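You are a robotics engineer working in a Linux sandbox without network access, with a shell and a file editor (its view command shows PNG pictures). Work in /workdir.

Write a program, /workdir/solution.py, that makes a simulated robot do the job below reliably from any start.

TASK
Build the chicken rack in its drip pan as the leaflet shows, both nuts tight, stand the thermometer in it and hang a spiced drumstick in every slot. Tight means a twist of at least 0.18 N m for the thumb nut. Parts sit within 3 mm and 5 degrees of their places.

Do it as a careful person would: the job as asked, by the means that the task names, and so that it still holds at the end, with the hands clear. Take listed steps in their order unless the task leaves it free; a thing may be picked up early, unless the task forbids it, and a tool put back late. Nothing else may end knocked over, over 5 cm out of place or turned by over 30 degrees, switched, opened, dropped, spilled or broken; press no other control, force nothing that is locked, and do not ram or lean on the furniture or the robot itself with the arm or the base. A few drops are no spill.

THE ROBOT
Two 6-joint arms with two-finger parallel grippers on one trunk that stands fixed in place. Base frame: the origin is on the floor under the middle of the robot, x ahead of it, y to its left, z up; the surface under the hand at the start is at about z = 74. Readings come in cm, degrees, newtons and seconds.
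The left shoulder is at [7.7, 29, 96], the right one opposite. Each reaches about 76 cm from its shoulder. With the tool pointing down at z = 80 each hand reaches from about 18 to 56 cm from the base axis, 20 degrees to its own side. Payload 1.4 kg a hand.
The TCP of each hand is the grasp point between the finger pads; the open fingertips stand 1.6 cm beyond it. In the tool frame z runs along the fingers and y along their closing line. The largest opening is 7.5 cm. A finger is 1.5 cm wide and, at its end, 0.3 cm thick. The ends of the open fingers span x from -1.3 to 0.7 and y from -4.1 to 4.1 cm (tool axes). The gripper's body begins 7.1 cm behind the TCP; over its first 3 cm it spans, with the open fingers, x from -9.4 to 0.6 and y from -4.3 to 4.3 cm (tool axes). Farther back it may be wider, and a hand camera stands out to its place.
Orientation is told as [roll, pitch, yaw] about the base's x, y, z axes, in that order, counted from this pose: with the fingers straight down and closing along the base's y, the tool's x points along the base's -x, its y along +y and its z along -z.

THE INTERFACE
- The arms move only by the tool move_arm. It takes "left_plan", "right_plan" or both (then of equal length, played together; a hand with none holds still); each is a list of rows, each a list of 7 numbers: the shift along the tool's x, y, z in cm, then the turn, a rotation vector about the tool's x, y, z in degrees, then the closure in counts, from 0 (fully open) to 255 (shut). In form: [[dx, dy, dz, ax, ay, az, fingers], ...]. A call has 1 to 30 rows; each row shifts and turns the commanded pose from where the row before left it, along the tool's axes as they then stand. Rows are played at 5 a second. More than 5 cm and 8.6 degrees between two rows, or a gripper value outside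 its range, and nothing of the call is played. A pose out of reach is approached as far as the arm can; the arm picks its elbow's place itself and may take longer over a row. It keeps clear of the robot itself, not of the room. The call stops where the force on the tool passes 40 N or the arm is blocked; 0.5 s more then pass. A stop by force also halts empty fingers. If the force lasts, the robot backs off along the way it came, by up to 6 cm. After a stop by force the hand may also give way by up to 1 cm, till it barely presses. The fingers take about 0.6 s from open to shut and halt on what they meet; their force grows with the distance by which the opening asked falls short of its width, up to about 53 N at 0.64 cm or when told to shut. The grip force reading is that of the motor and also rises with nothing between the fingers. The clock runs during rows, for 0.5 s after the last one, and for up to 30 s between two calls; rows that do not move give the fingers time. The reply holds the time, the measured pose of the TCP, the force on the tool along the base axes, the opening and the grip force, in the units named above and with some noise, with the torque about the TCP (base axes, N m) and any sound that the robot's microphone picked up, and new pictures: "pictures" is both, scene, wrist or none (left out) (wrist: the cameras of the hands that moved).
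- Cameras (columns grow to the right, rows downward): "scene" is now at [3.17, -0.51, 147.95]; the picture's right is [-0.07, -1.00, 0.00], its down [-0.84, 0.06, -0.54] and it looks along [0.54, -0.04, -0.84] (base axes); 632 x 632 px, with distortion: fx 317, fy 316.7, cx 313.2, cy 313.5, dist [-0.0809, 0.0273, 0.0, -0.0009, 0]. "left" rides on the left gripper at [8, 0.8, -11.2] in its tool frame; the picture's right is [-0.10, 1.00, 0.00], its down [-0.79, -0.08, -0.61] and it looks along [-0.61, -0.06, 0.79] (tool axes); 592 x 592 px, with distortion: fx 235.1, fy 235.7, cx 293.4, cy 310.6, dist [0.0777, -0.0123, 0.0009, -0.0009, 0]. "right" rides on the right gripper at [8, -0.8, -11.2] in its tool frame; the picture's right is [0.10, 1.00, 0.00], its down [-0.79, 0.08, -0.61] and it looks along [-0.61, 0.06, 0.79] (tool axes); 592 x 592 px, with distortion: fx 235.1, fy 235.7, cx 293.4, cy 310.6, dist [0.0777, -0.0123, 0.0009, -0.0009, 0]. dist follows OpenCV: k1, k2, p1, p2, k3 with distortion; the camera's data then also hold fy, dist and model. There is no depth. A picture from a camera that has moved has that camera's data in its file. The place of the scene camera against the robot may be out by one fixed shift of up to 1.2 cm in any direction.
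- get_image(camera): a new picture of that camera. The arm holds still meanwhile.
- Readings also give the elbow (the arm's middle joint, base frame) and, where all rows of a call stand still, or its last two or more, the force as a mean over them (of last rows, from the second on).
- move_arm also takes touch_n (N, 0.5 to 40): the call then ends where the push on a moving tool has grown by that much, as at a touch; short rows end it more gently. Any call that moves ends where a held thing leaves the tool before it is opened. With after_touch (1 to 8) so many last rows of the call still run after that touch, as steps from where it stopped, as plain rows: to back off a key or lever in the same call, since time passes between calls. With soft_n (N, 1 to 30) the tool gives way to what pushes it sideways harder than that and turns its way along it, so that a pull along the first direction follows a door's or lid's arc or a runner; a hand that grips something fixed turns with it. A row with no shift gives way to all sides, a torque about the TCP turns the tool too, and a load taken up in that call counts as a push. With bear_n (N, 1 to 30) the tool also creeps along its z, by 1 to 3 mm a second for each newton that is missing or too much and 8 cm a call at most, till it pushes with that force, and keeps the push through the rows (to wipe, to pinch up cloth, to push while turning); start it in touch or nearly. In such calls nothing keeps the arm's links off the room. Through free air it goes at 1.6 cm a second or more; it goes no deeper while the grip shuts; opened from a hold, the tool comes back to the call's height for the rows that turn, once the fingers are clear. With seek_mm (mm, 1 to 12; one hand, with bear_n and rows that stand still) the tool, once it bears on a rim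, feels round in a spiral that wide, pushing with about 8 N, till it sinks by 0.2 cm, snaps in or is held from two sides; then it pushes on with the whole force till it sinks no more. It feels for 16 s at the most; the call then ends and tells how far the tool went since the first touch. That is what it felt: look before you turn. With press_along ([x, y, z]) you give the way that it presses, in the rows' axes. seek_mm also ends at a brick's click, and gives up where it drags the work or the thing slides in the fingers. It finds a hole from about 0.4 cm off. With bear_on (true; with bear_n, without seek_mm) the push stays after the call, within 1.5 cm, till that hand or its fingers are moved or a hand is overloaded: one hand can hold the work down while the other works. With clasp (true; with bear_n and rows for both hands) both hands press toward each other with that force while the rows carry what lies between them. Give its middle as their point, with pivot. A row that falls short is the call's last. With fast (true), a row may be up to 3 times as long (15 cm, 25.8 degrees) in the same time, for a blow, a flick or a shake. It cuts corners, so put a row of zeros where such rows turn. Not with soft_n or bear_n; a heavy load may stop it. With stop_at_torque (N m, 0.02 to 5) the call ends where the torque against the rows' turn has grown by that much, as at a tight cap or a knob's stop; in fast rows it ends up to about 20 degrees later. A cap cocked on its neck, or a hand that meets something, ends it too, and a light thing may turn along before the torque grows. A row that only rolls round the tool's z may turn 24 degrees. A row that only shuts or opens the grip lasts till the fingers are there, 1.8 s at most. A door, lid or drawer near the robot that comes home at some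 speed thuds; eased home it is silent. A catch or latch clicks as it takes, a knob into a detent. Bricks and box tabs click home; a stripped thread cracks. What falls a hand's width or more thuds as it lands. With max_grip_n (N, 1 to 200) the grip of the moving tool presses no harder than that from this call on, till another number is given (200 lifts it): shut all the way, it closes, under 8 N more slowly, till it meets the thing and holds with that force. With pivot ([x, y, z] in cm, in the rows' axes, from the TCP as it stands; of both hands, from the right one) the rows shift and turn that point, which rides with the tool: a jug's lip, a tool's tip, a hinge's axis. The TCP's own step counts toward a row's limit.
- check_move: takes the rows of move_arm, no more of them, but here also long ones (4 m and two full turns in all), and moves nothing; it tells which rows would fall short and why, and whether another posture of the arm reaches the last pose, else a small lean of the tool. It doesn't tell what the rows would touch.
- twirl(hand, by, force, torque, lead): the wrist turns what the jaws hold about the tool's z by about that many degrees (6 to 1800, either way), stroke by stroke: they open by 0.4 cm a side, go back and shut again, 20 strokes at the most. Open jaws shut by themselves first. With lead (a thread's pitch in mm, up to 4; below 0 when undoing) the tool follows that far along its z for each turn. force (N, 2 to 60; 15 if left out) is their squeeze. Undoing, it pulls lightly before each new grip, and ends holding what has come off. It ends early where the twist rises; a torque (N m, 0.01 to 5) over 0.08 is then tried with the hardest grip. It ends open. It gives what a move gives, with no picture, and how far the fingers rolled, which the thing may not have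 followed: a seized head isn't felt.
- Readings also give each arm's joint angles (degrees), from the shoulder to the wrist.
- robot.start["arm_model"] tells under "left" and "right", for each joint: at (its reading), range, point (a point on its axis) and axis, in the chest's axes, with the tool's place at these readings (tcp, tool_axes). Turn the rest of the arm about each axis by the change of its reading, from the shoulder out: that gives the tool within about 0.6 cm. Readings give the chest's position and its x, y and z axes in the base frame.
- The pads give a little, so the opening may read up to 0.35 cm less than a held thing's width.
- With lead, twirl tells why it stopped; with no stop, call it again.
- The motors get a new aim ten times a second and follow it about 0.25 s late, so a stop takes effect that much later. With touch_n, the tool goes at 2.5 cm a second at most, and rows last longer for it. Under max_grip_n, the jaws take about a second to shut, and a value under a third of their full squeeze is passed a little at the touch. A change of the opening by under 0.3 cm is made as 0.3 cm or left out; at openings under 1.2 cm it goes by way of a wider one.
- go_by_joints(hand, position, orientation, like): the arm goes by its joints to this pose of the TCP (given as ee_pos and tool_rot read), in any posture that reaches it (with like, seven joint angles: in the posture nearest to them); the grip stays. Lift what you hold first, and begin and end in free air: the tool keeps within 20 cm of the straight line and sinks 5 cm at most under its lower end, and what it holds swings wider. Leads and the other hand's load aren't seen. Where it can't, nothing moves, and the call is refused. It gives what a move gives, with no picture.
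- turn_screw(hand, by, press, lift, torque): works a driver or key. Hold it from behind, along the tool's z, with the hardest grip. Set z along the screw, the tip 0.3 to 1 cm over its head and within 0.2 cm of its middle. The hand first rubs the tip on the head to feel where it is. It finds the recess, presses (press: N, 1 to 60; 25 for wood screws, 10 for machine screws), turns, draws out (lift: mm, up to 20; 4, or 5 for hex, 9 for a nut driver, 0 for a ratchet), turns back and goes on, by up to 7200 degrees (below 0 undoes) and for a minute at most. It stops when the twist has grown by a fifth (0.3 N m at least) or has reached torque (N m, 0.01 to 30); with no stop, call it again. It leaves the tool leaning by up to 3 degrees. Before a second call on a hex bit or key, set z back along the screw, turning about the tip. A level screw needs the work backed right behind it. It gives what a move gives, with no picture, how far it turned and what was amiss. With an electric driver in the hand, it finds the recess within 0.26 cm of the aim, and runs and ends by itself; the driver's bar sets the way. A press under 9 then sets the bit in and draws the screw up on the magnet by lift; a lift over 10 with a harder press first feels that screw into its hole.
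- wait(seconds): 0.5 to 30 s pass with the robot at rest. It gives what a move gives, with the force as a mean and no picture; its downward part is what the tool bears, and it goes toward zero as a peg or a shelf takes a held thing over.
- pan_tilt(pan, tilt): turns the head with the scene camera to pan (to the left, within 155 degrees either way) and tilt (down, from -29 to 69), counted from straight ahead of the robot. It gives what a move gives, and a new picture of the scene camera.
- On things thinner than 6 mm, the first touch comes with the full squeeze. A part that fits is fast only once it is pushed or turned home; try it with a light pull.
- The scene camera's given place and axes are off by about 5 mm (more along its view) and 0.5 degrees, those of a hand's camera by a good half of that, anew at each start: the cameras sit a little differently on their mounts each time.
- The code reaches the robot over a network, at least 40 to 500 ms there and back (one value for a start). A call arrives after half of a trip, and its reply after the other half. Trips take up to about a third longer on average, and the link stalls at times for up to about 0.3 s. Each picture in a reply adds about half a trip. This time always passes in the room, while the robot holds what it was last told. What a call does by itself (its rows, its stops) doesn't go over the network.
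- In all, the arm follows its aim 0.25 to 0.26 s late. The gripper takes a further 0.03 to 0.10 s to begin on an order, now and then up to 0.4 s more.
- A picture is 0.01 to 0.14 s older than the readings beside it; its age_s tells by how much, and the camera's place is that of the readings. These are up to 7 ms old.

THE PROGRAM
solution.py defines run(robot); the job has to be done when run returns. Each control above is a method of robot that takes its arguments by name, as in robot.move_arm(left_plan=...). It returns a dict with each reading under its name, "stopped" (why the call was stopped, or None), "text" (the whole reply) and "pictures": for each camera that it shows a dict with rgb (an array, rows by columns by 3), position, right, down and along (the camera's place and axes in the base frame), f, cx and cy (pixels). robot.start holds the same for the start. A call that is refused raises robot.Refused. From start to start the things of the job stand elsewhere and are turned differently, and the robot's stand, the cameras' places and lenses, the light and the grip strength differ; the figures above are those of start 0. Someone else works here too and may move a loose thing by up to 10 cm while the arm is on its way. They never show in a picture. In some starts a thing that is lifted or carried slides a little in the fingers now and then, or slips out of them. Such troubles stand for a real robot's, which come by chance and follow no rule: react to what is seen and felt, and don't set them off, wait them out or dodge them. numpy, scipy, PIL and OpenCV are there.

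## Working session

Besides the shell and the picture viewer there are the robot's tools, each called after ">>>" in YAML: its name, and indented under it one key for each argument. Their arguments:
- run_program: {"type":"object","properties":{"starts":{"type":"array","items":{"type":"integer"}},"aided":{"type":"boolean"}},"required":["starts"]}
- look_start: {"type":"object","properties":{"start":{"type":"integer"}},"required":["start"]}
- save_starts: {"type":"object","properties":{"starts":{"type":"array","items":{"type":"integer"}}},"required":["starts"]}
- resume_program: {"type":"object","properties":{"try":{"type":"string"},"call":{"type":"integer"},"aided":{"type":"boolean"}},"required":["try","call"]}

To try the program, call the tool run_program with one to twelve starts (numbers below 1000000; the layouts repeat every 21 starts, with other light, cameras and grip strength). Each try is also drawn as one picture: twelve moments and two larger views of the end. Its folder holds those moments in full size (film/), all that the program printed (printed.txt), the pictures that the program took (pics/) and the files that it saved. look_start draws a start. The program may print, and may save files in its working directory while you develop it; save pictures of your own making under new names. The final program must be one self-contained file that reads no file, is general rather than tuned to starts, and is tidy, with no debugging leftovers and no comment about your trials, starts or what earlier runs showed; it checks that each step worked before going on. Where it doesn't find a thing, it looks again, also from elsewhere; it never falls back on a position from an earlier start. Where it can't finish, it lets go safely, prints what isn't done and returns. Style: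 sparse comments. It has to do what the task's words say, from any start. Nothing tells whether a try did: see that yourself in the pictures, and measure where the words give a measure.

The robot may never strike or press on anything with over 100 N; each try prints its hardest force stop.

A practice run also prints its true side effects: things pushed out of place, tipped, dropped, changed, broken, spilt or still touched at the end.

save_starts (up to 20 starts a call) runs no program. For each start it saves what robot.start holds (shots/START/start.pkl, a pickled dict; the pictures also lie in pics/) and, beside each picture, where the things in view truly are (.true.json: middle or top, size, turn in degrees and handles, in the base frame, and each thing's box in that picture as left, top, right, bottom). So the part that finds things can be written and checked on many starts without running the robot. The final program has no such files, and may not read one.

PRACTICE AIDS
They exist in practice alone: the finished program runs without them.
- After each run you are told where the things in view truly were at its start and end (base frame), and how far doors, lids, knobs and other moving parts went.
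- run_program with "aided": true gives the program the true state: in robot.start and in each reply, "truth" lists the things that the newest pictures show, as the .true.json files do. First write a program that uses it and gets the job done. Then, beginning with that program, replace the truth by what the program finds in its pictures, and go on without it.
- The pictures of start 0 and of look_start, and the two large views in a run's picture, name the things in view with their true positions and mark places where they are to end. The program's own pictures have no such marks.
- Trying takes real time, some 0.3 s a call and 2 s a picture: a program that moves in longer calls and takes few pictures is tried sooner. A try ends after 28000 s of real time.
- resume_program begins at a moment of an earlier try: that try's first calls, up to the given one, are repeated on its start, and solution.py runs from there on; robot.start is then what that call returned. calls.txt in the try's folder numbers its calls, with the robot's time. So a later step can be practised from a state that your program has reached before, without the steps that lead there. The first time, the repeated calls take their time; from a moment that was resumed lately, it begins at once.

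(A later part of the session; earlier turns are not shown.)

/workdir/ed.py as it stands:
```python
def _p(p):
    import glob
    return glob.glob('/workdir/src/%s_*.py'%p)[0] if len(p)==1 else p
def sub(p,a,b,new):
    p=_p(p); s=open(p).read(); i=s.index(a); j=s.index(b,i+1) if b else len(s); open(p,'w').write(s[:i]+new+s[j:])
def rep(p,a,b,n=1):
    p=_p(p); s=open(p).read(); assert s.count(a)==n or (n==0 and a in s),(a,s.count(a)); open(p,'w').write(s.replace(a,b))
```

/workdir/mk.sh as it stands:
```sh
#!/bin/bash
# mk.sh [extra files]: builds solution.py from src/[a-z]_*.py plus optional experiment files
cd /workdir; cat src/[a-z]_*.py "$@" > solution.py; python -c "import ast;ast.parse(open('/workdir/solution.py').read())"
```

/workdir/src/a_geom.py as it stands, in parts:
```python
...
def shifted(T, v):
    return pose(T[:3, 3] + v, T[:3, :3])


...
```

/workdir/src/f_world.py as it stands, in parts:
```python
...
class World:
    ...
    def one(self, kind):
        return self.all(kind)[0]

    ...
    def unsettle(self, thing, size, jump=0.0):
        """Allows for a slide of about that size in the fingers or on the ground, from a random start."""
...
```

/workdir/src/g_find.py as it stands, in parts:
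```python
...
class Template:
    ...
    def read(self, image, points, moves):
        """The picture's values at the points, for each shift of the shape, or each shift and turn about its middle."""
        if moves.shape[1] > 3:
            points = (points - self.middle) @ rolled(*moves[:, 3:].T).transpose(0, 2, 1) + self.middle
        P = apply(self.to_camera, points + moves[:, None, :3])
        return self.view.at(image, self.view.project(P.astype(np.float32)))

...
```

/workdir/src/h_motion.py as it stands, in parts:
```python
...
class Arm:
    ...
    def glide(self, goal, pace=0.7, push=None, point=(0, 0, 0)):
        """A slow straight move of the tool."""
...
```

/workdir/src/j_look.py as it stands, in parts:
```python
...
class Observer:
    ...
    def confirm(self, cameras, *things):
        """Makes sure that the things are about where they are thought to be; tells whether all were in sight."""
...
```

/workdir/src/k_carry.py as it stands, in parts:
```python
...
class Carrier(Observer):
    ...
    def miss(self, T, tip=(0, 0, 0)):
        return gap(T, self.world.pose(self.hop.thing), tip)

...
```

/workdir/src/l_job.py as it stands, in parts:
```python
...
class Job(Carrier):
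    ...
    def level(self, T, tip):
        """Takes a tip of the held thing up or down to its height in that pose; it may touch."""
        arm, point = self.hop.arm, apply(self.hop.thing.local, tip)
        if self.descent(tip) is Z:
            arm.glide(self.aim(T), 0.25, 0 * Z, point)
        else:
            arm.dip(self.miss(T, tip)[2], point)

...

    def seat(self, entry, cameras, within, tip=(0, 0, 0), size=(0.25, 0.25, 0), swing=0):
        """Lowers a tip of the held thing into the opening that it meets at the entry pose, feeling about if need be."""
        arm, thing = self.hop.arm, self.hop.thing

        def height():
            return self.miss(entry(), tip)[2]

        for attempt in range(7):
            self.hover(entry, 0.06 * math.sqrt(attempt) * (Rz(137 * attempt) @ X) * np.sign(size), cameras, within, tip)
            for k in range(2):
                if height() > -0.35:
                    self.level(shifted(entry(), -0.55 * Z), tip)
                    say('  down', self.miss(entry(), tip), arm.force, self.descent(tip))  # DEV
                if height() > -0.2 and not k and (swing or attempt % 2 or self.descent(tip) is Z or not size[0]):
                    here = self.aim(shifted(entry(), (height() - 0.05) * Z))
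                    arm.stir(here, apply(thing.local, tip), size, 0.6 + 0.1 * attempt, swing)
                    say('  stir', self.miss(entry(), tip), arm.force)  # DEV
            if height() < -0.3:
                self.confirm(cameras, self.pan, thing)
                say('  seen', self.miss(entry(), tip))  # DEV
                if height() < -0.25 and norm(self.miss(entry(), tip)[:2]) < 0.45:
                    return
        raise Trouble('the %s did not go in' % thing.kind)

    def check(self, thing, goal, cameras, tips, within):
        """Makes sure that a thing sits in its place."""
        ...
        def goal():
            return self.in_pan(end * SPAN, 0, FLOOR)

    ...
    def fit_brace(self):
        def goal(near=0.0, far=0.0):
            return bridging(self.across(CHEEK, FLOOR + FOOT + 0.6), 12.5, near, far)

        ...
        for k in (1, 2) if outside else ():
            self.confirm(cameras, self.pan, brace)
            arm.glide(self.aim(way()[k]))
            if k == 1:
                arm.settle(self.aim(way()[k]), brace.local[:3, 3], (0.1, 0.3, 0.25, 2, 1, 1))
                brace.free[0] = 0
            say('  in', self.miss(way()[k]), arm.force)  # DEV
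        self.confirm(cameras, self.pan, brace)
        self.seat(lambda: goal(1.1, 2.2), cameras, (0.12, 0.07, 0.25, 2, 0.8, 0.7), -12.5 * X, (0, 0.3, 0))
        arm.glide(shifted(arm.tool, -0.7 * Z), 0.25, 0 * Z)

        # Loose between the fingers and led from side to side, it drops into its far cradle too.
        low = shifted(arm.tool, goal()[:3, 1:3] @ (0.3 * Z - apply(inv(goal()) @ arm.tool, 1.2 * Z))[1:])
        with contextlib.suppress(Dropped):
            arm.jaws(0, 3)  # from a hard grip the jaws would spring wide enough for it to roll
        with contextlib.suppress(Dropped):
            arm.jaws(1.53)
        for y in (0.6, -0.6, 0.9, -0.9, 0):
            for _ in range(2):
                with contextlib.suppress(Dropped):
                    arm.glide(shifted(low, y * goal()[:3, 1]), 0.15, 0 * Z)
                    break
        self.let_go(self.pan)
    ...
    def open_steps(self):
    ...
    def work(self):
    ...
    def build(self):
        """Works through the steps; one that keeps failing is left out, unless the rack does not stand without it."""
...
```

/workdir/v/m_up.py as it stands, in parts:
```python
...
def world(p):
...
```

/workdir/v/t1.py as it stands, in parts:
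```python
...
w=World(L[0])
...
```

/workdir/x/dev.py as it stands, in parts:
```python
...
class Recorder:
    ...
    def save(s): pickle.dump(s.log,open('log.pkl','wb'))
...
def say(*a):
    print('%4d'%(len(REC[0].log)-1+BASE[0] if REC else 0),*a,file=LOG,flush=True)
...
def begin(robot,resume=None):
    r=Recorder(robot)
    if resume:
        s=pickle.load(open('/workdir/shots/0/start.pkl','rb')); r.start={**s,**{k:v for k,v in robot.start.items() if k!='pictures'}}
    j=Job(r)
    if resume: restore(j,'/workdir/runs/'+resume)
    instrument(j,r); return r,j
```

>>> run_program:
  starts: [170,174,88,142,107,153,163,157,150,168,171,186]
  aided: true

```text
start 170: the program ran to its end; ended at 348 s after 187 calls; force stops 0; side effects: none; picture: runs/045_start170/film.png
truly, at the start (base frame, cm): drip pan middle [38.6, -5.4, 75.0], turned -92.0 degrees; rack upright middle [27.5, -38.2, 82.2], turned -77.0 degrees; rack upright middle [36.4, -46.1, 82.2], turned -78.0 degrees; cross brace middle [34.5, 45.5, 74.6], turned 106.0 degrees; slotted rail middle [39.2, 32.8, 75.0], turned -89.0 degrees; oven thermometer middle [44.4, -35.5, 75.8], turned 157.0 degrees; spiced drumstick middle [24.1, 17.1, 76.5], turned 178.0 degrees; spiced drumstick middle [31.1, 16.9, 76.5], turned 178.0 degrees; spiced drumstick middle [38.1, 16.7, 76.5], turned 178.0 degrees; spiced drumstick middle [45.1, 16.5, 76.5], turned 178.0 degrees; spiced drumstick middle [52.1, 16.2, 76.5], turned 178.0 degrees; spiced drumstick middle [26.5, -22.7, 76.5], turned 0.0 degrees; spiced drumstick middle [33.5, -22.7, 76.5], turned 0.0 degrees; spiced drumstick middle [40.5, -22.7, 76.5], turned 0.0 degrees; spiced drumstick middle [47.5, -22.7, 76.5],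 turned 0.0 degrees; spiced drumstick middle [54.5, -22.7, 76.5], turned 0.0 degrees
truly, at the end (base frame, cm): drip pan middle [38.6, -5.4, 75.0], turned -92.0 degrees; rack upright middle [25.1, -5.1, 82.6], turned -92.0 degrees; rack upright middle [52.0, -5.9, 82.6], turned -92.0 degrees; cross brace middle [38.7, -5.5, 76.2], turned 93.0 degrees; slotted rail middle [39.2, 32.8, 75.0], turned -89.0 degrees; oven thermometer middle [44.4, -35.5, 75.8], turned 157.0 degrees; spiced drumstick middle [24.1, 17.1, 76.5], turned 178.0 degrees; spiced drumstick middle [31.1, 16.9, 76.5], turned 178.0 degrees; spiced drumstick middle [38.1, 16.7, 76.5], turned 178.0 degrees; spiced drumstick middle [45.1, 16.5, 76.5], turned 178.0 degrees; spiced drumstick middle [52.1, 16.2, 76.5], turned 178.0 degrees; spiced drumstick middle [26.5, -22.7, 76.5], turned 0.0 degrees; spiced drumstick middle [33.5, -22.7, 76.5], turned 0.0 degrees; spiced drumstick middle [40.5, -22.7, 76.5], turned 0.0 degrees; spiced drumstick middle [47.5, -22.7, 76.5], turned 0.0 degrees; spiced drumstick middle [54.5, -22.7, 76.5], turned 0.0 degrees
level z1.3 t1; checked roll 0 ok 1 z0.0 t90; diamond z1.6 t88; checked roll 0 ok 1 z0.0 t90; Trouble with the brace: no diamond.
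open: 0

start 174: the program ran to its end; ended at 487 s after 243 calls; force stops 0; side effects: none; picture: runs/045_start174/film.png
truly, at the start (base frame, cm): drip pan middle [43.4, -1.7, 75.0], turned -82.0 degrees; rack upright middle [33.7, -42.7, 82.2], turned -86.0 degrees; rack upright middle [41.5, -38.2, 82.2], turned -68.0 degrees; cross brace middle [50.2, 43.3, 74.6], turned 97.0 degrees; slotted rail middle [44.9, 33.7, 75.0], turned -86.0 degrees; oven thermometer middle [57.1, -52.3, 75.8], turned -41.0 degrees; spiced drumstick middle [31.2, 17.5, 76.5], turned -179.0 degrees; spiced drumstick middle [38.2, 17.6, 76.5], turned -179.0 degrees; spiced drumstick middle [45.2, 17.7, 76.5], turned -179.0 degrees; spiced drumstick middle [52.2, 17.8, 76.5], turned -179.0 degrees; spiced drumstick middle [59.2, 17.9, 76.5], turned -179.0 degrees; spiced drumstick middle [31.8, -22.0, 76.5], turned 1.0 degrees; spiced drumstick middle [38.8, -21.9, 76.5], turned 1.0 degrees; spiced drumstick middle [45.8, -21.7, 76.5], turned 1.0 degrees; spiced drumstick middle [52.8, -21.6, 76.5], turned 1.0 degrees; spiced drumstick middle [59.8, -21.4, 76.5], turned 1.0 degrees
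truly, at the end (base frame, cm): drip pan middle [43.4, -1.7, 75.0], turned -82.0 degrees; rack upright middle [30.1, -3.4, 82.6], turned 98.0 degrees; rack upright middle [56.8, 0.2, 82.6], turned -82.0 degrees; cross brace middle [43.5, -1.7, 76.2], turned 98.0 degrees; slotted rail middle [44.9, 33.7, 75.0], turned -86.0 degrees; oven thermometer middle [57.1, -52.3, 75.8], turned -41.0 degrees; spiced drumstick middle [31.2, 17.5, 76.5], turned -179.0 degrees; spiced drumstick middle [38.2, 17.6, 76.5], turned -179.0 degrees; spiced drumstick middle [45.2, 17.7, 76.5], turned -179.0 degrees; spiced drumstick middle [52.2, 17.8, 76.5], turned -179.0 degrees; spiced drumstick middle [59.2, 17.9, 76.5], turned -179.0 degrees; spiced drumstick middle [31.8, -22.0, 76.5], turned 1.0 degrees; spiced drumstick middle [38.8, -21.9, 76.5], turned 1.0 degrees; spiced drumstick middle [45.8, -21.7, 76.5], turned 1.0 degrees; spiced drumstick middle [52.8, -21.6, 76.5], turned 1.0 degrees; spiced drumstick middle [59.8, -21.4, 76.5], turned 1.0 degrees
level z1.4 t1; checked roll 0 ok 1 z0.0 t90; diamond z1.5 t89; checked roll 45 ok 0 z0.7 t46; Trouble with the brace: the brace does not sit right.
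checked roll 0 ok 1 z0.0 t0; open: 0

start 88: the program ran to its end; ended at 684 s after 338 calls; force stops 0; side effects: none; picture: runs/045_start88/film.png
truly, at the start (base frame, cm): drip pan middle [36.1, -5.2, 75.0], turned -80.0 degrees; rack upright middle [22.7, -44.5, 82.2], turned -84.0 degrees; rack upright middle [30.7, -46.0, 82.2], turned -102.0 degrees; cross brace middle [34.9, 41.1, 74.6], turned -91.0 degrees; slotted rail middle [37.6, 29.2, 75.0], turned -87.0 degrees; oven thermometer middle [55.2, -49.7, 75.8], turned -49.0 degrees; spiced drumstick middle [20.0, 14.9, 76.5], turned 179.0 degrees; spiced drumstick middle [27.0, 14.8, 76.5], turned 179.0 degrees; spiced drumstick middle [34.0, 14.6, 76.5], turned 179.0 degrees; spiced drumstick middle [41.0, 14.5, 76.5], turned 179.0 degrees; spiced drumstick middle [48.0, 14.4, 76.5], turned 179.0 degrees; spiced drumstick middle [22.4, -25.7, 76.5], turned -2.0 degrees; spiced drumstick middle [29.4, -25.9, 76.5], turned -2.0 degrees; spiced drumstick middle [36.4, -26.2, 76.5], turned -2.0 degrees; spiced drumstick middle [43.4, -26.5, 76.5], turned -2.0 degrees; spiced drumstick middle [50.4, -26.7, 76.5], turned -2.0 degrees
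truly, at the end (base frame, cm): drip pan middle [36.1, -5.2, 75.0], turned -80.0 degrees; rack upright middle [22.9, -7.4, 82.6], turned -80.0 degrees; rack upright middle [49.4, -2.9, 82.6], turned -80.0 degrees; cross brace middle [36.2, -5.2, 76.2], turned -147.0 degrees; slotted rail middle [37.6, 29.2, 75.0], turned -87.0 degrees; oven thermometer middle [55.2, -49.7, 75.8], turned -49.0 degrees; spiced drumstick middle [20.0, 14.9, 76.5], turned 179.0 degrees; spiced drumstick middle [27.0, 14.8, 76.5], turned 179.0 degrees; spiced drumstick middle [34.0, 14.6, 76.5], turned 179.0 degrees; spiced drumstick middle [41.0, 14.5, 76.5], turned 179.0 degrees; spiced drumstick middle [48.0, 14.4, 76.5], turned 179.0 degrees; spiced drumstick middle [22.4, -25.7, 76.5], turned -2.0 degrees; spiced drumstick middle [29.4, -26.0, 76.5], turned -2.0 degrees; spiced drumstick middle [36.4, -26.2, 76.5], turned -2.0 degrees; spiced drumstick middle [43.4, -26.5, 76.5], turned -2.0 degrees; spiced drumstick middle [50.4, -26.8, 76.5], turned -2.0 degrees
Trouble with the brace: stopped in row 9 (left hand): the held thing left the tool; the commanded pose is now the measured one.
level z1.3 t1; checked roll 44 ok 0 z0.7 t54; Trouble with the brace: the brace does not sit right.
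checked roll 0 ok 1 z0.0 t90; diamond z1.3 t91; checked roll 44 ok 0 z0.7 t35; Trouble with the brace: the brace does not sit right.
checked roll 0 ok 1 z0.0 t90; open: 0

start 142: the program ran to its end; ended at 531 s after 253 calls; force stops 0; side effects: none; picture: runs/045_start142/film.png
truly, at the start (base frame, cm): drip pan middle [41.0, -3.7, 75.0], turned -86.0 degrees; rack upright middle [25.5, -42.8, 82.2], turned -102.0 degrees; rack upright middle [38.4, -37.4, 82.2], turned -109.0 degrees; cross brace middle [34.4, 45.0, 74.6], turned 102.0 degrees; slotted rail middle [40.0, 32.2, 75.0], turned 99.0 degrees; oven thermometer middle [63.0, -42.9, 75.8], turned 61.0 degrees; spiced drumstick middle [26.0, 14.3, 76.5], turned -180.0 degrees; spiced drumstick middle [33.0, 14.3, 76.5], turned -180.0 degrees; spiced drumstick middle [40.0, 14.3, 76.5], turned -180.0 degrees; spiced drumstick middle [47.0, 14.3, 76.5], turned -180.0 degrees; spiced drumstick middle [54.0, 14.3, 76.5], turned -180.0 degrees; spiced drumstick middle [25.7, -22.8, 76.5], turned -1.0 degrees; spiced drumstick middle [32.7, -22.9, 76.5], turned -1.0 degrees; spiced drumstick middle [39.7, -23.0, 76.5], turned -1.0 degrees; spiced drumstick middle [46.7, -23.1, 76.5], turned -1.0 degrees; spiced drumstick middle [53.7, -23.1, 76.5], turned -1.0 degrees
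truly, at the end (base frame, cm): drip pan middle [40.9, -3.7, 75.0], turned -86.0 degrees; rack upright middle [27.5, -4.7, 82.6], turned -86.0 degrees; rack upright middle [54.4, -2.8, 82.6], turned -86.0 degrees; cross brace middle [41.0, -3.8, 76.2], turned 94.0 degrees; slotted rail middle [40.0, 32.2, 75.0], turned 99.0 degrees; oven thermometer middle [63.0, -42.9, 75.8], turned 61.0 degrees; spiced drumstick middle [26.0, 14.3, 76.5], turned -180.0 degrees; spiced drumstick middle [33.0, 14.3, 76.5], turned -180.0 degrees; spiced drumstick middle [40.0, 14.3, 76.5], turned -180.0 degrees; spiced drumstick middle [47.0, 14.3, 76.5], turned -180.0 degrees; spiced drumstick middle [54.0, 14.3, 76.5], turned -180.0 degrees; spiced drumstick middle [25.7, -22.8, 76.5], turned -1.0 degrees; spiced drumstick middle [32.7, -22.9, 76.5], turned -1.0 degrees; spiced drumstick middle [39.7, -23.0, 76.5], turned -1.0 degrees; spiced drumstick middle [46.7, -23.1, 76.5], turned -1.0 degrees; spiced drumstick middle [53.7, -23.1, 76.5], turned -1.0 degrees
level z1.5 t2; checked roll 0 ok 1 z0.0 t90; diamond z1.5 t89; checked roll 44 ok 0 z0.7 t40; Trouble with the brace: the brace does not sit right.
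checked roll 0 ok 1 z0.0 t0; open: 0

start 107: the program ran to its end; ended at 682 s after 331 calls; force stops 0; side effects: none; picture: runs/045_start107/film.png
truly, at the start (base frame, cm): drip pan middle [38.6, -5.4, 75.0], turned -92.0 degrees; rack upright middle [27.5, -38.2, 82.2], turned -77.0 degrees; rack upright middle [36.4, -46.1, 82.2], turned -78.0 degrees; cross brace middle [34.5, 45.5, 74.6], turned 106.0 degrees; slotted rail middle [39.2, 32.8, 75.0], turned -89.0 degrees; oven thermometer middle [44.4, -35.5, 75.8], turned 157.0 degrees; spiced drumstick middle [24.1, 17.1, 76.5], turned 178.0 degrees; spiced drumstick middle [31.1, 16.9, 76.5], turned 178.0 degrees; spiced drumstick middle [38.1, 16.7, 76.5], turned 178.0 degrees; spiced drumstick middle [45.1, 16.5, 76.5], turned 178.0 degrees; spiced drumstick middle [52.1, 16.2, 76.5], turned 178.0 degrees; spiced drumstick middle [26.5, -22.7, 76.5], turned 0.0 degrees; spiced drumstick middle [33.5, -22.7, 76.5], turned 0.0 degrees; spiced drumstick middle [40.5, -22.7, 76.5], turned 0.0 degrees; spiced drumstick middle [47.5, -22.7, 76.5], turned 0.0 degrees; spiced drumstick middle [54.5, -22.7, 76.5], turned 0.0 degrees
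truly, at the end (base frame, cm): drip pan middle [38.6, -5.5, 75.0], turned -92.0 degrees; rack upright middle [25.2, -5.2, 82.6], turned -92.0 degrees; rack upright middle [52.1, -6.0, 82.6], turned -92.0 degrees; cross brace middle [38.5, -5.6, 76.2], turned 117.0 degrees; slotted rail middle [39.2, 32.8, 75.0], turned -89.0 degrees; oven thermometer middle [44.4, -35.5, 75.8], turned 157.0 degrees; spiced drumstick middle [24.1, 17.1, 76.5], turned 178.0 degrees; spiced drumstick middle [31.1, 16.9, 76.5], turned 178.0 degrees; spiced drumstick middle [38.1, 16.7, 76.5], turned 178.0 degrees; spiced drumstick middle [45.1, 16.5, 76.5], turned 178.0 degrees; spiced drumstick middle [52.1, 16.2, 76.5], turned 178.0 degrees; spiced drumstick middle [26.5, -22.7, 76.5], turned 0.0 degrees; spiced drumstick middle [33.5, -22.7, 76.5], turned 0.0 degrees; spiced drumstick middle [40.5, -22.7, 76.5], turned 0.0 degrees; spiced drumstick middle [47.5, -22.7, 76.5], turned 0.0 degrees; spiced drumstick middle [54.5, -22.7, 76.5], turned 0.0 degrees
Trouble with the far upright: stopped in row 7 (right hand): the held thing left the tool; the commanded pose is now the measured one.
level z1.6 t2; checked roll 45 ok 0 z0.7 t38; Trouble with the brace: the brace does not sit right.
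checked roll 0 ok 1 z0.0 t0; diamond z1.2 t1; checked roll 45 ok 0 z0.7 t48; Trouble with the brace: the brace does not sit right.
checked roll 0 ok 1 z0.0 t90; open: 0

start 153: the program ran to its end; ended at 727 s after 343 calls; force stops 0; side effects: none; picture: runs/045_start153/film.png
truly, at the start (base frame, cm): drip pan middle [43.4, -1.7, 75.0], turned -82.0 degrees; rack upright middle [33.7, -42.7, 82.2], turned -86.0 degrees; rack upright middle [41.5, -38.2, 82.2], turned -68.0 degrees; cross brace middle [50.2, 43.3, 74.6], turned 97.0 degrees; slotted rail middle [44.9, 33.7, 75.0], turned -86.0 degrees; oven thermometer middle [57.1, -52.3, 75.8], turned -41.0 degrees; spiced drumstick middle [31.2, 17.5, 76.5], turned -179.0 degrees; spiced drumstick middle [38.2, 17.6, 76.5], turned -179.0 degrees; spiced drumstick middle [45.2, 17.7, 76.5], turned -179.0 degrees; spiced drumstick middle [52.2, 17.8, 76.5], turned -179.0 degrees; spiced drumstick middle [59.2, 17.9, 76.5], turned -179.0 degrees; spiced drumstick middle [31.8, -22.0, 76.5], turned 1.0 degrees; spiced drumstick middle [38.8, -21.9, 76.5], turned 1.0 degrees; spiced drumstick middle [45.8, -21.7, 76.5], turned 1.0 degrees; spiced drumstick middle [52.8, -21.6, 76.5], turned 1.0 degrees; spiced drumstick middle [59.8, -21.4, 76.5], turned 1.0 degrees
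truly, at the end (base frame, cm): drip pan middle [43.4, -1.7, 75.0], turned -82.0 degrees; rack upright middle [30.1, -3.4, 82.6], turned 98.0 degrees; rack upright middle [56.8, 0.1, 82.6], turned -82.0 degrees; cross brace middle [43.5, -1.7, 76.2], turned 44.0 degrees; slotted rail middle [44.9, 33.7, 75.0], turned -86.0 degrees; oven thermometer middle [57.1, -52.3, 75.8], turned -41.0 degrees; spiced drumstick middle [31.2, 17.5, 76.5], turned -179.0 degrees; spiced drumstick middle [38.2, 17.6, 76.5], turned -179.0 degrees; spiced drumstick middle [45.2, 17.7, 76.5], turned -179.0 degrees; spiced drumstick middle [52.2, 17.8, 76.5], turned -179.0 degrees; spiced drumstick middle [59.2, 17.9, 76.5], turned -179.0 degrees; spiced drumstick middle [31.8, -22.0, 76.5], turned 1.0 degrees; spiced drumstick middle [38.8, -21.9, 76.5], turned 1.0 degrees; spiced drumstick middle [45.8, -21.7, 76.5], turned 1.0 degrees; spiced drumstick middle [52.8, -21.6, 76.5], turned 1.0 degrees; spiced drumstick middle [59.8, -21.4, 76.5], turned 1.0 degrees
Trouble with the far upright: stopped in row 7 (right hand): the held thing left the tool; the commanded pose is now the measured one.
level z1.2 t1; checked roll 44 ok 0 z0.7 t50; Trouble with the brace: the brace does not sit right.
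checked roll 0 ok 1 z0.0 t0; diamond z1.5 t2; checked roll 45 ok 0 z0.7 t47; Trouble with the brace: the brace does not sit right.
checked roll 0 ok 1 z0.0 t90; open: 0

start 163: the program ran to its end; ended at 587 s after 302 calls; force stops 0; side effects: none; picture: runs/045_start163/film.png
truly, at the start (base frame, cm): drip pan middle [41.0, -3.7, 75.0], turned -86.0 degrees; rack upright middle [25.5, -42.8, 82.2], turned -102.0 degrees; rack upright middle [38.4, -37.4, 82.2], turned -109.0 degrees; cross brace middle [34.4, 45.0, 74.6], turned 102.0 degrees; slotted rail middle [40.0, 32.2, 75.0], turned 99.0 degrees; oven thermometer middle [63.0, -42.9, 75.8], turned 61.0 degrees; spiced drumstick middle [26.0, 14.3, 76.5], turned -180.0 degrees; spiced drumstick middle [33.0, 14.3, 76.5], turned -180.0 degrees; spiced drumstick middle [40.0, 14.3, 76.5], turned -180.0 degrees; spiced drumstick middle [47.0, 14.3, 76.5], turned -180.0 degrees; spiced drumstick middle [54.0, 14.3, 76.5], turned -180.0 degrees; spiced drumstick middle [25.7, -22.8, 76.5], turned -1.0 degrees; spiced drumstick middle [32.7, -22.9, 76.5], turned -1.0 degrees; spiced drumstick middle [39.7, -23.0, 76.5], turned -1.0 degrees; spiced drumstick middle [46.7, -23.1, 76.5], turned -1.0 degrees; spiced drumstick middle [53.7, -23.1, 76.5], turned -1.0 degrees
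truly, at the end (base frame, cm): drip pan middle [41.0, -3.7, 75.0], turned -86.0 degrees; rack upright middle [27.5, -4.7, 82.6], turned -86.0 degrees; rack upright middle [54.4, -2.8, 82.6], turned -86.0 degrees; cross brace middle [41.0, -3.8, 76.2], turned 51.0 degrees; slotted rail middle [40.0, 32.2, 75.0], turned 99.0 degrees; oven thermometer middle [63.0, -42.9, 75.8], turned 61.0 degrees; spiced drumstick middle [26.0, 14.3, 76.5], turned -180.0 degrees; spiced drumstick middle [33.0, 14.3, 76.5], turned -180.0 degrees; spiced drumstick middle [40.0, 14.3, 76.5], turned -180.0 degrees; spiced drumstick middle [47.0, 14.3, 76.5], turned -180.0 degrees; spiced drumstick middle [54.0, 14.3, 76.5], turned -180.0 degrees; spiced drumstick middle [25.7, -22.8, 76.5], turned -1.0 degrees; spiced drumstick middle [32.7, -22.9, 76.5], turned -1.0 degrees; spiced drumstick middle [39.7, -23.0, 76.5], turned -1.0 degrees; spiced drumstick middle [46.7, -23.1, 76.5], turned -1.0 degrees; spiced drumstick middle [53.7, -23.1, 76.5], turned -1.0 degrees
level z1.6 t2; checked roll 44 ok 0 z0.7 t52; Trouble with the brace: the brace does not sit right.
checked roll 0 ok 1 z0.0 t0; diamond z1.3 t2; checked roll 45 ok 0 z0.7 t48; Trouble with the brace: the brace does not sit right.
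checked roll 0 ok 1 z0.0 t90; open: 0

start 157: the program ran to its end; ended at 649 s after 310 calls; force stops 0; side effects: none; picture: runs/045_start157/film.png
truly, at the start (base frame, cm): drip pan middle [56.2, -2.6, 75.0], turned -86.0 degrees; rack upright middle [43.1, -46.0, 82.2], turned -79.0 degrees; rack upright middle [57.2, -46.1, 82.2], turned -81.0 degrees; cross brace middle [51.0, 46.0, 74.6], turned -98.0 degrees; slotted rail middle [54.0, 35.0, 75.0], turned -94.0 degrees; oven thermometer middle [75.2, -35.5, 75.8], turned 24.0 degrees; spiced drumstick middle [42.1, 18.8, 76.5], turned 178.0 degrees; spiced drumstick middle [49.1, 18.6, 76.5], turned 178.0 degrees; spiced drumstick middle [56.1, 18.4, 76.5], turned 178.0 degrees; spiced drumstick middle [63.1, 18.2, 76.5], turned 178.0 degrees; spiced drumstick middle [70.1, 18.1, 76.5], turned 178.0 degrees; spiced drumstick middle [40.9, -22.0, 76.5], turned 0.0 degrees; spiced drumstick middle [47.9, -22.0, 76.5], turned 0.0 degrees; spiced drumstick middle [54.9, -22.0, 76.5], turned 0.0 degrees; spiced drumstick middle [61.9, -22.0, 76.5], turned 0.0 degrees; spiced drumstick middle [68.9, -22.0, 76.5], turned 0.0 degrees
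truly, at the end (base frame, cm): drip pan middle [46.2, -1.7, 75.0], turned -87.0 degrees; rack upright middle [59.6, -0.9, 82.6], turned -87.0 degrees; rack upright middle [32.7, -2.6, 82.6], turned 94.0 degrees; cross brace middle [46.3, -1.7, 76.2], turned -179.0 degrees; slotted rail middle [54.0, 35.0, 75.0], turned -94.0 degrees; oven thermometer middle [75.2, -35.5, 75.8], turned 24.0 degrees; spiced drumstick middle [42.1, 18.8, 76.5], turned 178.0 degrees; spiced drumstick middle [49.1, 18.6, 76.5], turned 178.0 degrees; spiced drumstick middle [56.1, 18.4, 76.5], turned 178.0 degrees; spiced drumstick middle [63.1, 18.2, 76.5], turned 178.0 degrees; spiced drumstick middle [70.1, 18.1, 76.5], turned 178.0 degrees; spiced drumstick middle [40.9, -22.0, 76.5], turned 0.0 degrees; spiced drumstick middle [47.9, -22.0, 76.5], turned 0.0 degrees; spiced drumstick middle [54.9, -22.0, 76.5], turned 0.0 degrees; spiced drumstick middle [61.9, -22.0, 76.5], turned 0.0 degrees; spiced drumstick middle [68.9, -22.0, 76.5], turned 0.0 degrees
level z1.5 t2; checked roll 45 ok 0 z0.7 t51; Trouble with the brace: the brace does not sit right.
checked roll 0 ok 1 z0.0 t0; diamond z1.3 t1; checked roll 45 ok 0 z0.7 t44; Trouble with the brace: the brace does not sit right.
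checked roll 0 ok 1 z0.0 t90; open: 0

start 150: the program ran to its end; ended at 578 s after 250 calls; force stops 0; side effects: none; picture: runs/045_start150/film.png
truly, at the start (base frame, cm): drip pan middle [44.9, -10.4, 75.0], turned 87.0 degrees; rack upright middle [33.7, -47.5, 82.2], turned -79.0 degrees; rack upright middle [40.3, -46.7, 82.2], turned -92.0 degrees; cross brace middle [49.4, 39.4, 74.6], turned -87.0 degrees; slotted rail middle [43.9, 29.3, 75.0], turned -93.0 degrees; oven thermometer middle [27.2, -47.7, 75.8], turned 6.0 degrees; spiced drumstick middle [32.9, 14.6, 76.5], turned 176.0 degrees; spiced drumstick middle [39.9, 14.1, 76.5], turned 176.0 degrees; spiced drumstick middle [46.9, 13.7, 76.5], turned 176.0 degrees; spiced drumstick middle [53.9, 13.2, 76.5], turned 176.0 degrees; spiced drumstick middle [60.9, 12.8, 76.5], turned 176.0 degrees; spiced drumstick middle [31.8, -28.9, 76.5], turned -5.0 degrees; spiced drumstick middle [38.7, -29.5, 76.5], turned -5.0 degrees; spiced drumstick middle [45.7, -30.2, 76.5], turned -5.0 degrees; spiced drumstick middle [52.7, -30.8, 76.5], turned -5.0 degrees; spiced drumstick middle [59.6, -31.4, 76.5], turned -5.0 degrees
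truly, at the end (base frame, cm): drip pan middle [44.9, -10.4, 75.0], turned 87.0 degrees; rack upright middle [58.3, -11.2, 82.6], turned -93.0 degrees; rack upright middle [31.4, -9.6, 82.6], turned 87.0 degrees; cross brace middle [44.8, -10.4, 76.2], turned -93.0 degrees; slotted rail middle [43.9, 29.3, 75.0], turned -93.0 degrees; oven thermometer middle [27.2, -47.7, 75.8], turned 6.0 degrees; spiced drumstick middle [32.9, 14.6, 76.5], turned 176.0 degrees; spiced drumstick middle [39.9, 14.1, 76.5], turned 176.0 degrees; spiced drumstick middle [46.9, 13.7, 76.5], turned 176.0 degrees; spiced drumstick middle [53.9, 13.2, 76.5], turned 176.0 degrees; spiced drumstick middle [60.9, 12.8, 76.5], turned 176.0 degrees; spiced drumstick middle [31.8, -28.9, 76.5], turned -5.0 degrees; spiced drumstick middle [38.7, -29.5, 76.5], turned -5.0 degrees; spiced drumstick middle [45.7, -30.2, 76.5], turned -5.0 degrees; spiced drumstick middle [52.7, -30.8, 76.5], turned -5.0 degrees; spiced drumstick middle [59.6, -31.4, 76.5], turned -5.0 degrees
level z1.5 t2; checked roll 0 ok 1 z0.0 t90; diamond z1.4 t91; checked roll 44 ok 0 z0.7 t43; Trouble with the brace: the brace does not sit right.
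checked roll 0 ok 1 z0.0 t0; open: 0

start 168: the program ran to its end; ended at 723 s after 315 calls; force stops 0; side effects: none; picture: runs/045_start168/film.png
truly, at the start (base frame, cm): drip pan middle [49.7, -4.8, 75.0], turned -92.0 degrees; rack upright middle [36.8, -39.0, 82.2], turned -87.0 degrees; rack upright middle [45.5, -37.5, 82.2], turned -61.0 degrees; cross brace middle [44.8, 44.5, 74.6], turned -93.0 degrees; slotted rail middle [59.7, 33.6, 75.0], turned -98.0 degrees; oven thermometer middle [34.4, -49.8, 75.8], turned 75.0 degrees; spiced drumstick middle [36.7, 16.1, 76.5], turned 178.0 degrees; spiced drumstick middle [43.7, 15.8, 76.5], turned 178.0 degrees; spiced drumstick middle [50.7, 15.6, 76.5], turned 178.0 degrees; spiced drumstick middle [57.7, 15.3, 76.5], turned 178.0 degrees; spiced drumstick middle [64.6, 15.0, 76.5], turned 178.0 degrees; spiced drumstick middle [35.9, -22.5, 76.5], turned -2.0 degrees; spiced drumstick middle [42.9, -22.7, 76.5], turned -2.0 degrees; spiced drumstick middle [49.9, -23.0, 76.5], turned -2.0 degrees; spiced drumstick middle [56.8, -23.3, 76.5], turned -2.0 degrees; spiced drumstick middle [63.8, -23.6, 76.5], turned -2.0 degrees
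truly, at the end (base frame, cm): drip pan middle [43.8, -3.8, 75.0], turned -93.0 degrees; rack upright middle [30.4, -3.1, 82.6], turned -93.0 degrees; rack upright middle [57.3, -4.5, 82.6], turned -93.0 degrees; cross brace middle [43.9, -3.8, 76.2], turned -175.0 degrees; slotted rail middle [59.7, 33.6, 75.0], turned -98.0 degrees; oven thermometer middle [34.4, -49.8, 75.8], turned 75.0 degrees; spiced drumstick middle [36.7, 16.1, 76.5], turned 178.0 degrees; spiced drumstick middle [43.7, 15.8, 76.5], turned 178.0 degrees; spiced drumstick middle [50.7, 15.6, 76.5], turned 178.0 degrees; spiced drumstick middle [57.7, 15.3, 76.5], turned 178.0 degrees; spiced drumstick middle [64.6, 15.0, 76.5], turned 178.0 degrees; spiced drumstick middle [35.9, -22.5, 76.5], turned -2.0 degrees; spiced drumstick middle [42.9, -22.7, 76.5], turned -2.0 degrees; spiced drumstick middle [49.9, -23.0, 76.5], turned -2.0 degrees; spiced drumstick middle [56.8, -23.3, 76.5], turned -2.0 degrees; spiced drumstick middle [63.8, -23.6, 76.5], turned -2.0 degrees
level z1.5 t2; checked roll 44 ok 0 z0.7 t49; Trouble with the brace: the brace does not sit right.
checked roll 0 ok 1 z0.0 t0; diamond z1.4 t2; checked roll 44 ok 0 z0.7 t48; Trouble with the brace: the brace does not sit right.
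checked roll 0 ok 1 z0.0 t90; open: 0

start 171: the program ran to its end; ended at 485 s after 245 calls; force stops 0; side effects: none; picture: runs/045_start171/film.png
truly, at the start (base frame, cm): drip pan middle [44.9, -10.4, 75.0], turned 87.0 degrees; rack upright middle [33.7, -47.5, 82.2], turned -79.0 degrees; rack upright middle [40.3, -46.7, 82.2], turned -92.0 degrees; cross brace middle [49.4, 39.4, 74.6], turned -87.0 degrees; slotted rail middle [43.9, 29.3, 75.0], turned -93.0 degrees; oven thermometer middle [27.2, -47.7, 75.8], turned 6.0 degrees; spiced drumstick middle [32.9, 14.6, 76.5], turned 176.0 degrees; spiced drumstick middle [39.9, 14.1, 76.5], turned 176.0 degrees; spiced drumstick middle [46.9, 13.7, 76.5], turned 176.0 degrees; spiced drumstick middle [53.9, 13.2, 76.5], turned 176.0 degrees; spiced drumstick middle [60.9, 12.8, 76.5], turned 176.0 degrees; spiced drumstick middle [31.8, -28.9, 76.5], turned -5.0 degrees; spiced drumstick middle [38.7, -29.5, 76.5], turned -5.0 degrees; spiced drumstick middle [45.7, -30.2, 76.5], turned -5.0 degrees; spiced drumstick middle [52.7, -30.8, 76.5], turned -5.0 degrees; spiced drumstick middle [59.6, -31.4, 76.5], turned -5.0 degrees
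truly, at the end (base frame, cm): drip pan middle [44.9, -10.4, 75.0], turned 87.0 degrees; rack upright middle [58.3, -11.2, 82.6], turned -93.0 degrees; rack upright middle [31.4, -9.6, 82.6], turned -93.0 degrees; cross brace middle [44.8, -10.4, 76.2], turned -93.0 degrees; slotted rail middle [43.9, 29.3, 75.0], turned -93.0 degrees; oven thermometer middle [27.2, -47.7, 75.8], turned 6.0 degrees; spiced drumstick middle [32.9, 14.6, 76.5], turned 176.0 degrees; spiced drumstick middle [39.9, 14.1, 76.5], turned 176.0 degrees; spiced drumstick middle [46.9, 13.7, 76.5], turned 176.0 degrees; spiced drumstick middle [53.9, 13.2, 76.5], turned 176.0 degrees; spiced drumstick middle [60.9, 12.8, 76.5], turned 176.0 degrees; spiced drumstick middle [31.8, -28.9, 76.5], turned -5.0 degrees; spiced drumstick middle [38.7, -29.5, 76.5], turned -5.0 degrees; spiced drumstick middle [45.7, -30.2, 76.5], turned -5.0 degrees; spiced drumstick middle [52.7, -30.8, 76.5], turned -5.0 degrees; spiced drumstick middle [59.6, -31.4, 76.5], turned -5.0 degrees
level z1.3 t1; checked roll 0 ok 1 z0.0 t90; diamond z1.3 t93; checked roll 44 ok 0 z0.7 t40; Trouble with the brace: the brace does not sit right.
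checked roll 0 ok 1 z0.0 t0; open: 0

start 186: the program ran to its end; ended at 583 s after 287 calls; force stops 0; side effects: none; picture: runs/045_start186/film.png
truly, at the start (base frame, cm): drip pan middle [37.3, -1.6, 75.0], turned -89.0 degrees; rack upright middle [25.3, -45.1, 82.2], turned -70.0 degrees; rack upright middle [43.4, -42.5, 82.2], turned -77.0 degrees; cross brace middle [44.3, 45.6, 74.6], turned -91.0 degrees; slotted rail middle [46.4, 34.6, 75.0], turned -93.0 degrees; oven thermometer middle [63.8, -45.3, 75.8], turned 141.0 degrees; spiced drumstick middle [24.4, 19.3, 76.5], turned 177.0 degrees; spiced drumstick middle [31.4, 19.0, 76.5], turned 177.0 degrees; spiced drumstick middle [38.4, 18.6, 76.5], turned 177.0 degrees; spiced drumstick middle [45.4, 18.3, 76.5], turned 177.0 degrees; spiced drumstick middle [52.4, 18.0, 76.5], turned 177.0 degrees; spiced drumstick middle [26.5, -26.1, 76.5], turned 1.0 degrees; spiced drumstick middle [33.5, -26.0, 76.5], turned 1.0 degrees; spiced drumstick middle [40.5, -25.9, 76.5], turned 1.0 degrees; spiced drumstick middle [47.5, -25.7, 76.5], turned 1.0 degrees; spiced drumstick middle [54.5, -25.6, 76.5], turned 1.0 degrees
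truly, at the end (base frame, cm): drip pan middle [37.3, -1.6, 75.0], turned -89.0 degrees; rack upright middle [23.9, -1.8, 82.6], turned -89.0 degrees; rack upright middle [50.8, -1.3, 82.6], turned -89.0 degrees; cross brace middle [37.4, -1.6, 76.2], turned -89.0 degrees; slotted rail middle [46.4, 34.6, 75.0], turned -93.0 degrees; oven thermometer middle [63.8, -45.3, 75.8], turned 141.0 degrees; spiced drumstick middle [24.4, 19.3, 76.5], turned 177.0 degrees; spiced drumstick middle [31.4, 19.0, 76.5], turned 177.0 degrees; spiced drumstick middle [38.4, 18.6, 76.5], turned 177.0 degrees; spiced drumstick middle [45.4, 18.3, 76.5], turned 177.0 degrees; spiced drumstick middle [52.4, 18.0, 76.5], turned 177.0 degrees; spiced drumstick middle [26.5, -26.1, 76.5], turned 1.0 degrees; spiced drumstick middle [33.5, -26.0, 76.5], turned 1.0 degrees; spiced drumstick middle [40.5, -25.9, 76.5], turned 1.0 degrees; spiced drumstick middle [47.5, -25.7, 76.5], turned 1.0 degrees; spiced drumstick middle [54.5, -25.6, 76.5], turned 1.0 degrees
level z1.3 t1; checked roll 44 ok 0 z0.7 t51; Trouble with the brace: the brace does not sit right.
checked roll 0 ok 1 z0.0 t0; diamond z1.5 t3; checked roll 2 ok 0 z0.6 t7; Trouble with the brace: the brace does not sit right.
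checked roll 0 ok 1 z0.0 t0; open: 0
```

```bash
cd /workdir && python - <<'E'
exec(open('ed.py').read())
rep('l',"size=(0.25, 0.25, 0), swing=0):","size=(0.25, 0.25, 0), swing=0, deeper=0.0):")
rep('l',"""            if height() < -0.3:
                self.confirm(cameras, self.pan, thing)
                say('  seen', self.miss(entry(), tip))  # DEV
                if height() < -0.25 and norm""","""            if height() < -0.3:
                if deeper:  # a long thing that has not gone in tips in the fingers instead
                    self.level(shifted(entry(), -(0.55 + deeper) * Z), tip)
                    self.world.unsettle(thing, 0.06)
                    say('  deep', self.miss(entry(), tip), arm.force)  # DEV
                self.confirm(cameras, self.pan, thing)
                say('  seen', self.miss(entry(), tip))  # DEV
                if height() < -0.25 - 0.8 * deeper and norm""")
rep('l',"""        self.seat(lambda: goal(1.1, 2.2), cameras, (0.12, 0.07, 0.25, 2, 0.8, 0.7), -12.5 * X, (0, 0.3, 0))
        arm.glide(shifted(arm.tool, -0.7 * Z), 0.25, 0 * Z)
""","""        self.seat(lambda: goal(1.1, 2.4), cameras, (0.12, 0.07, 0.25, 2, 0.8, 0.7), -12.5 * X, (0, 0.3, 0), deeper=0.5)
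""")
rep('l',"# from a hard grip the jaws would spring wide enough for it to roll","# eased first, so that it does not roll as the jaws part")
E
cat > x/brace2.py <<'E'

def run(robot):
    r, j = begin(robot); t0=time.time(); w=j.world
    steps=j.steps; j.steps=lambda: itertools.islice(steps(),3); j.looked_over=True
    hover=j.hover; offs=[]; sign=1 if int(robot.start['left_ee_pos'][0]*100)%2 else -1
    def hover2(entry,aside,*a):
        if j.hop.thing.kind=='brace' and offs: aside=sign*offs.pop()*entry()[:3,1]; say('FORCED')
        return hover(entry,aside,*a)
    j.hover=hover2; cb=j.check_brace
    def cb2(b,g):
        try: cb(b,g)
        finally:
            T=[t for t in r.last.get('truth') or [] if 'brace' in t['name']]
            print('ok %d'%b.done,T and 'z%.1f t%d;'%(T[0]['centre'][2]-76.2,T[0]['tilt']),end=' ')
    j.check_brace=cb2
    try:
        j.work()
        for o in (.25,-.25,None):
            if not j.open_steps():
                w.one('brace').done=False; offs[:]=[o]*bool(o); j.build()
    except Exception: say(traceback.format_exc()); print(traceback.format_exc()[-100:])
    say('END',list(j.open_steps()),'sim',j.arms['right'].reply['time'],'wall',time.time()-t0); print('open:',len(j.open_steps()))
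    r.save()
E
./mk.sh x/dev.py x/brace2.py
```

```text
(no output)
```

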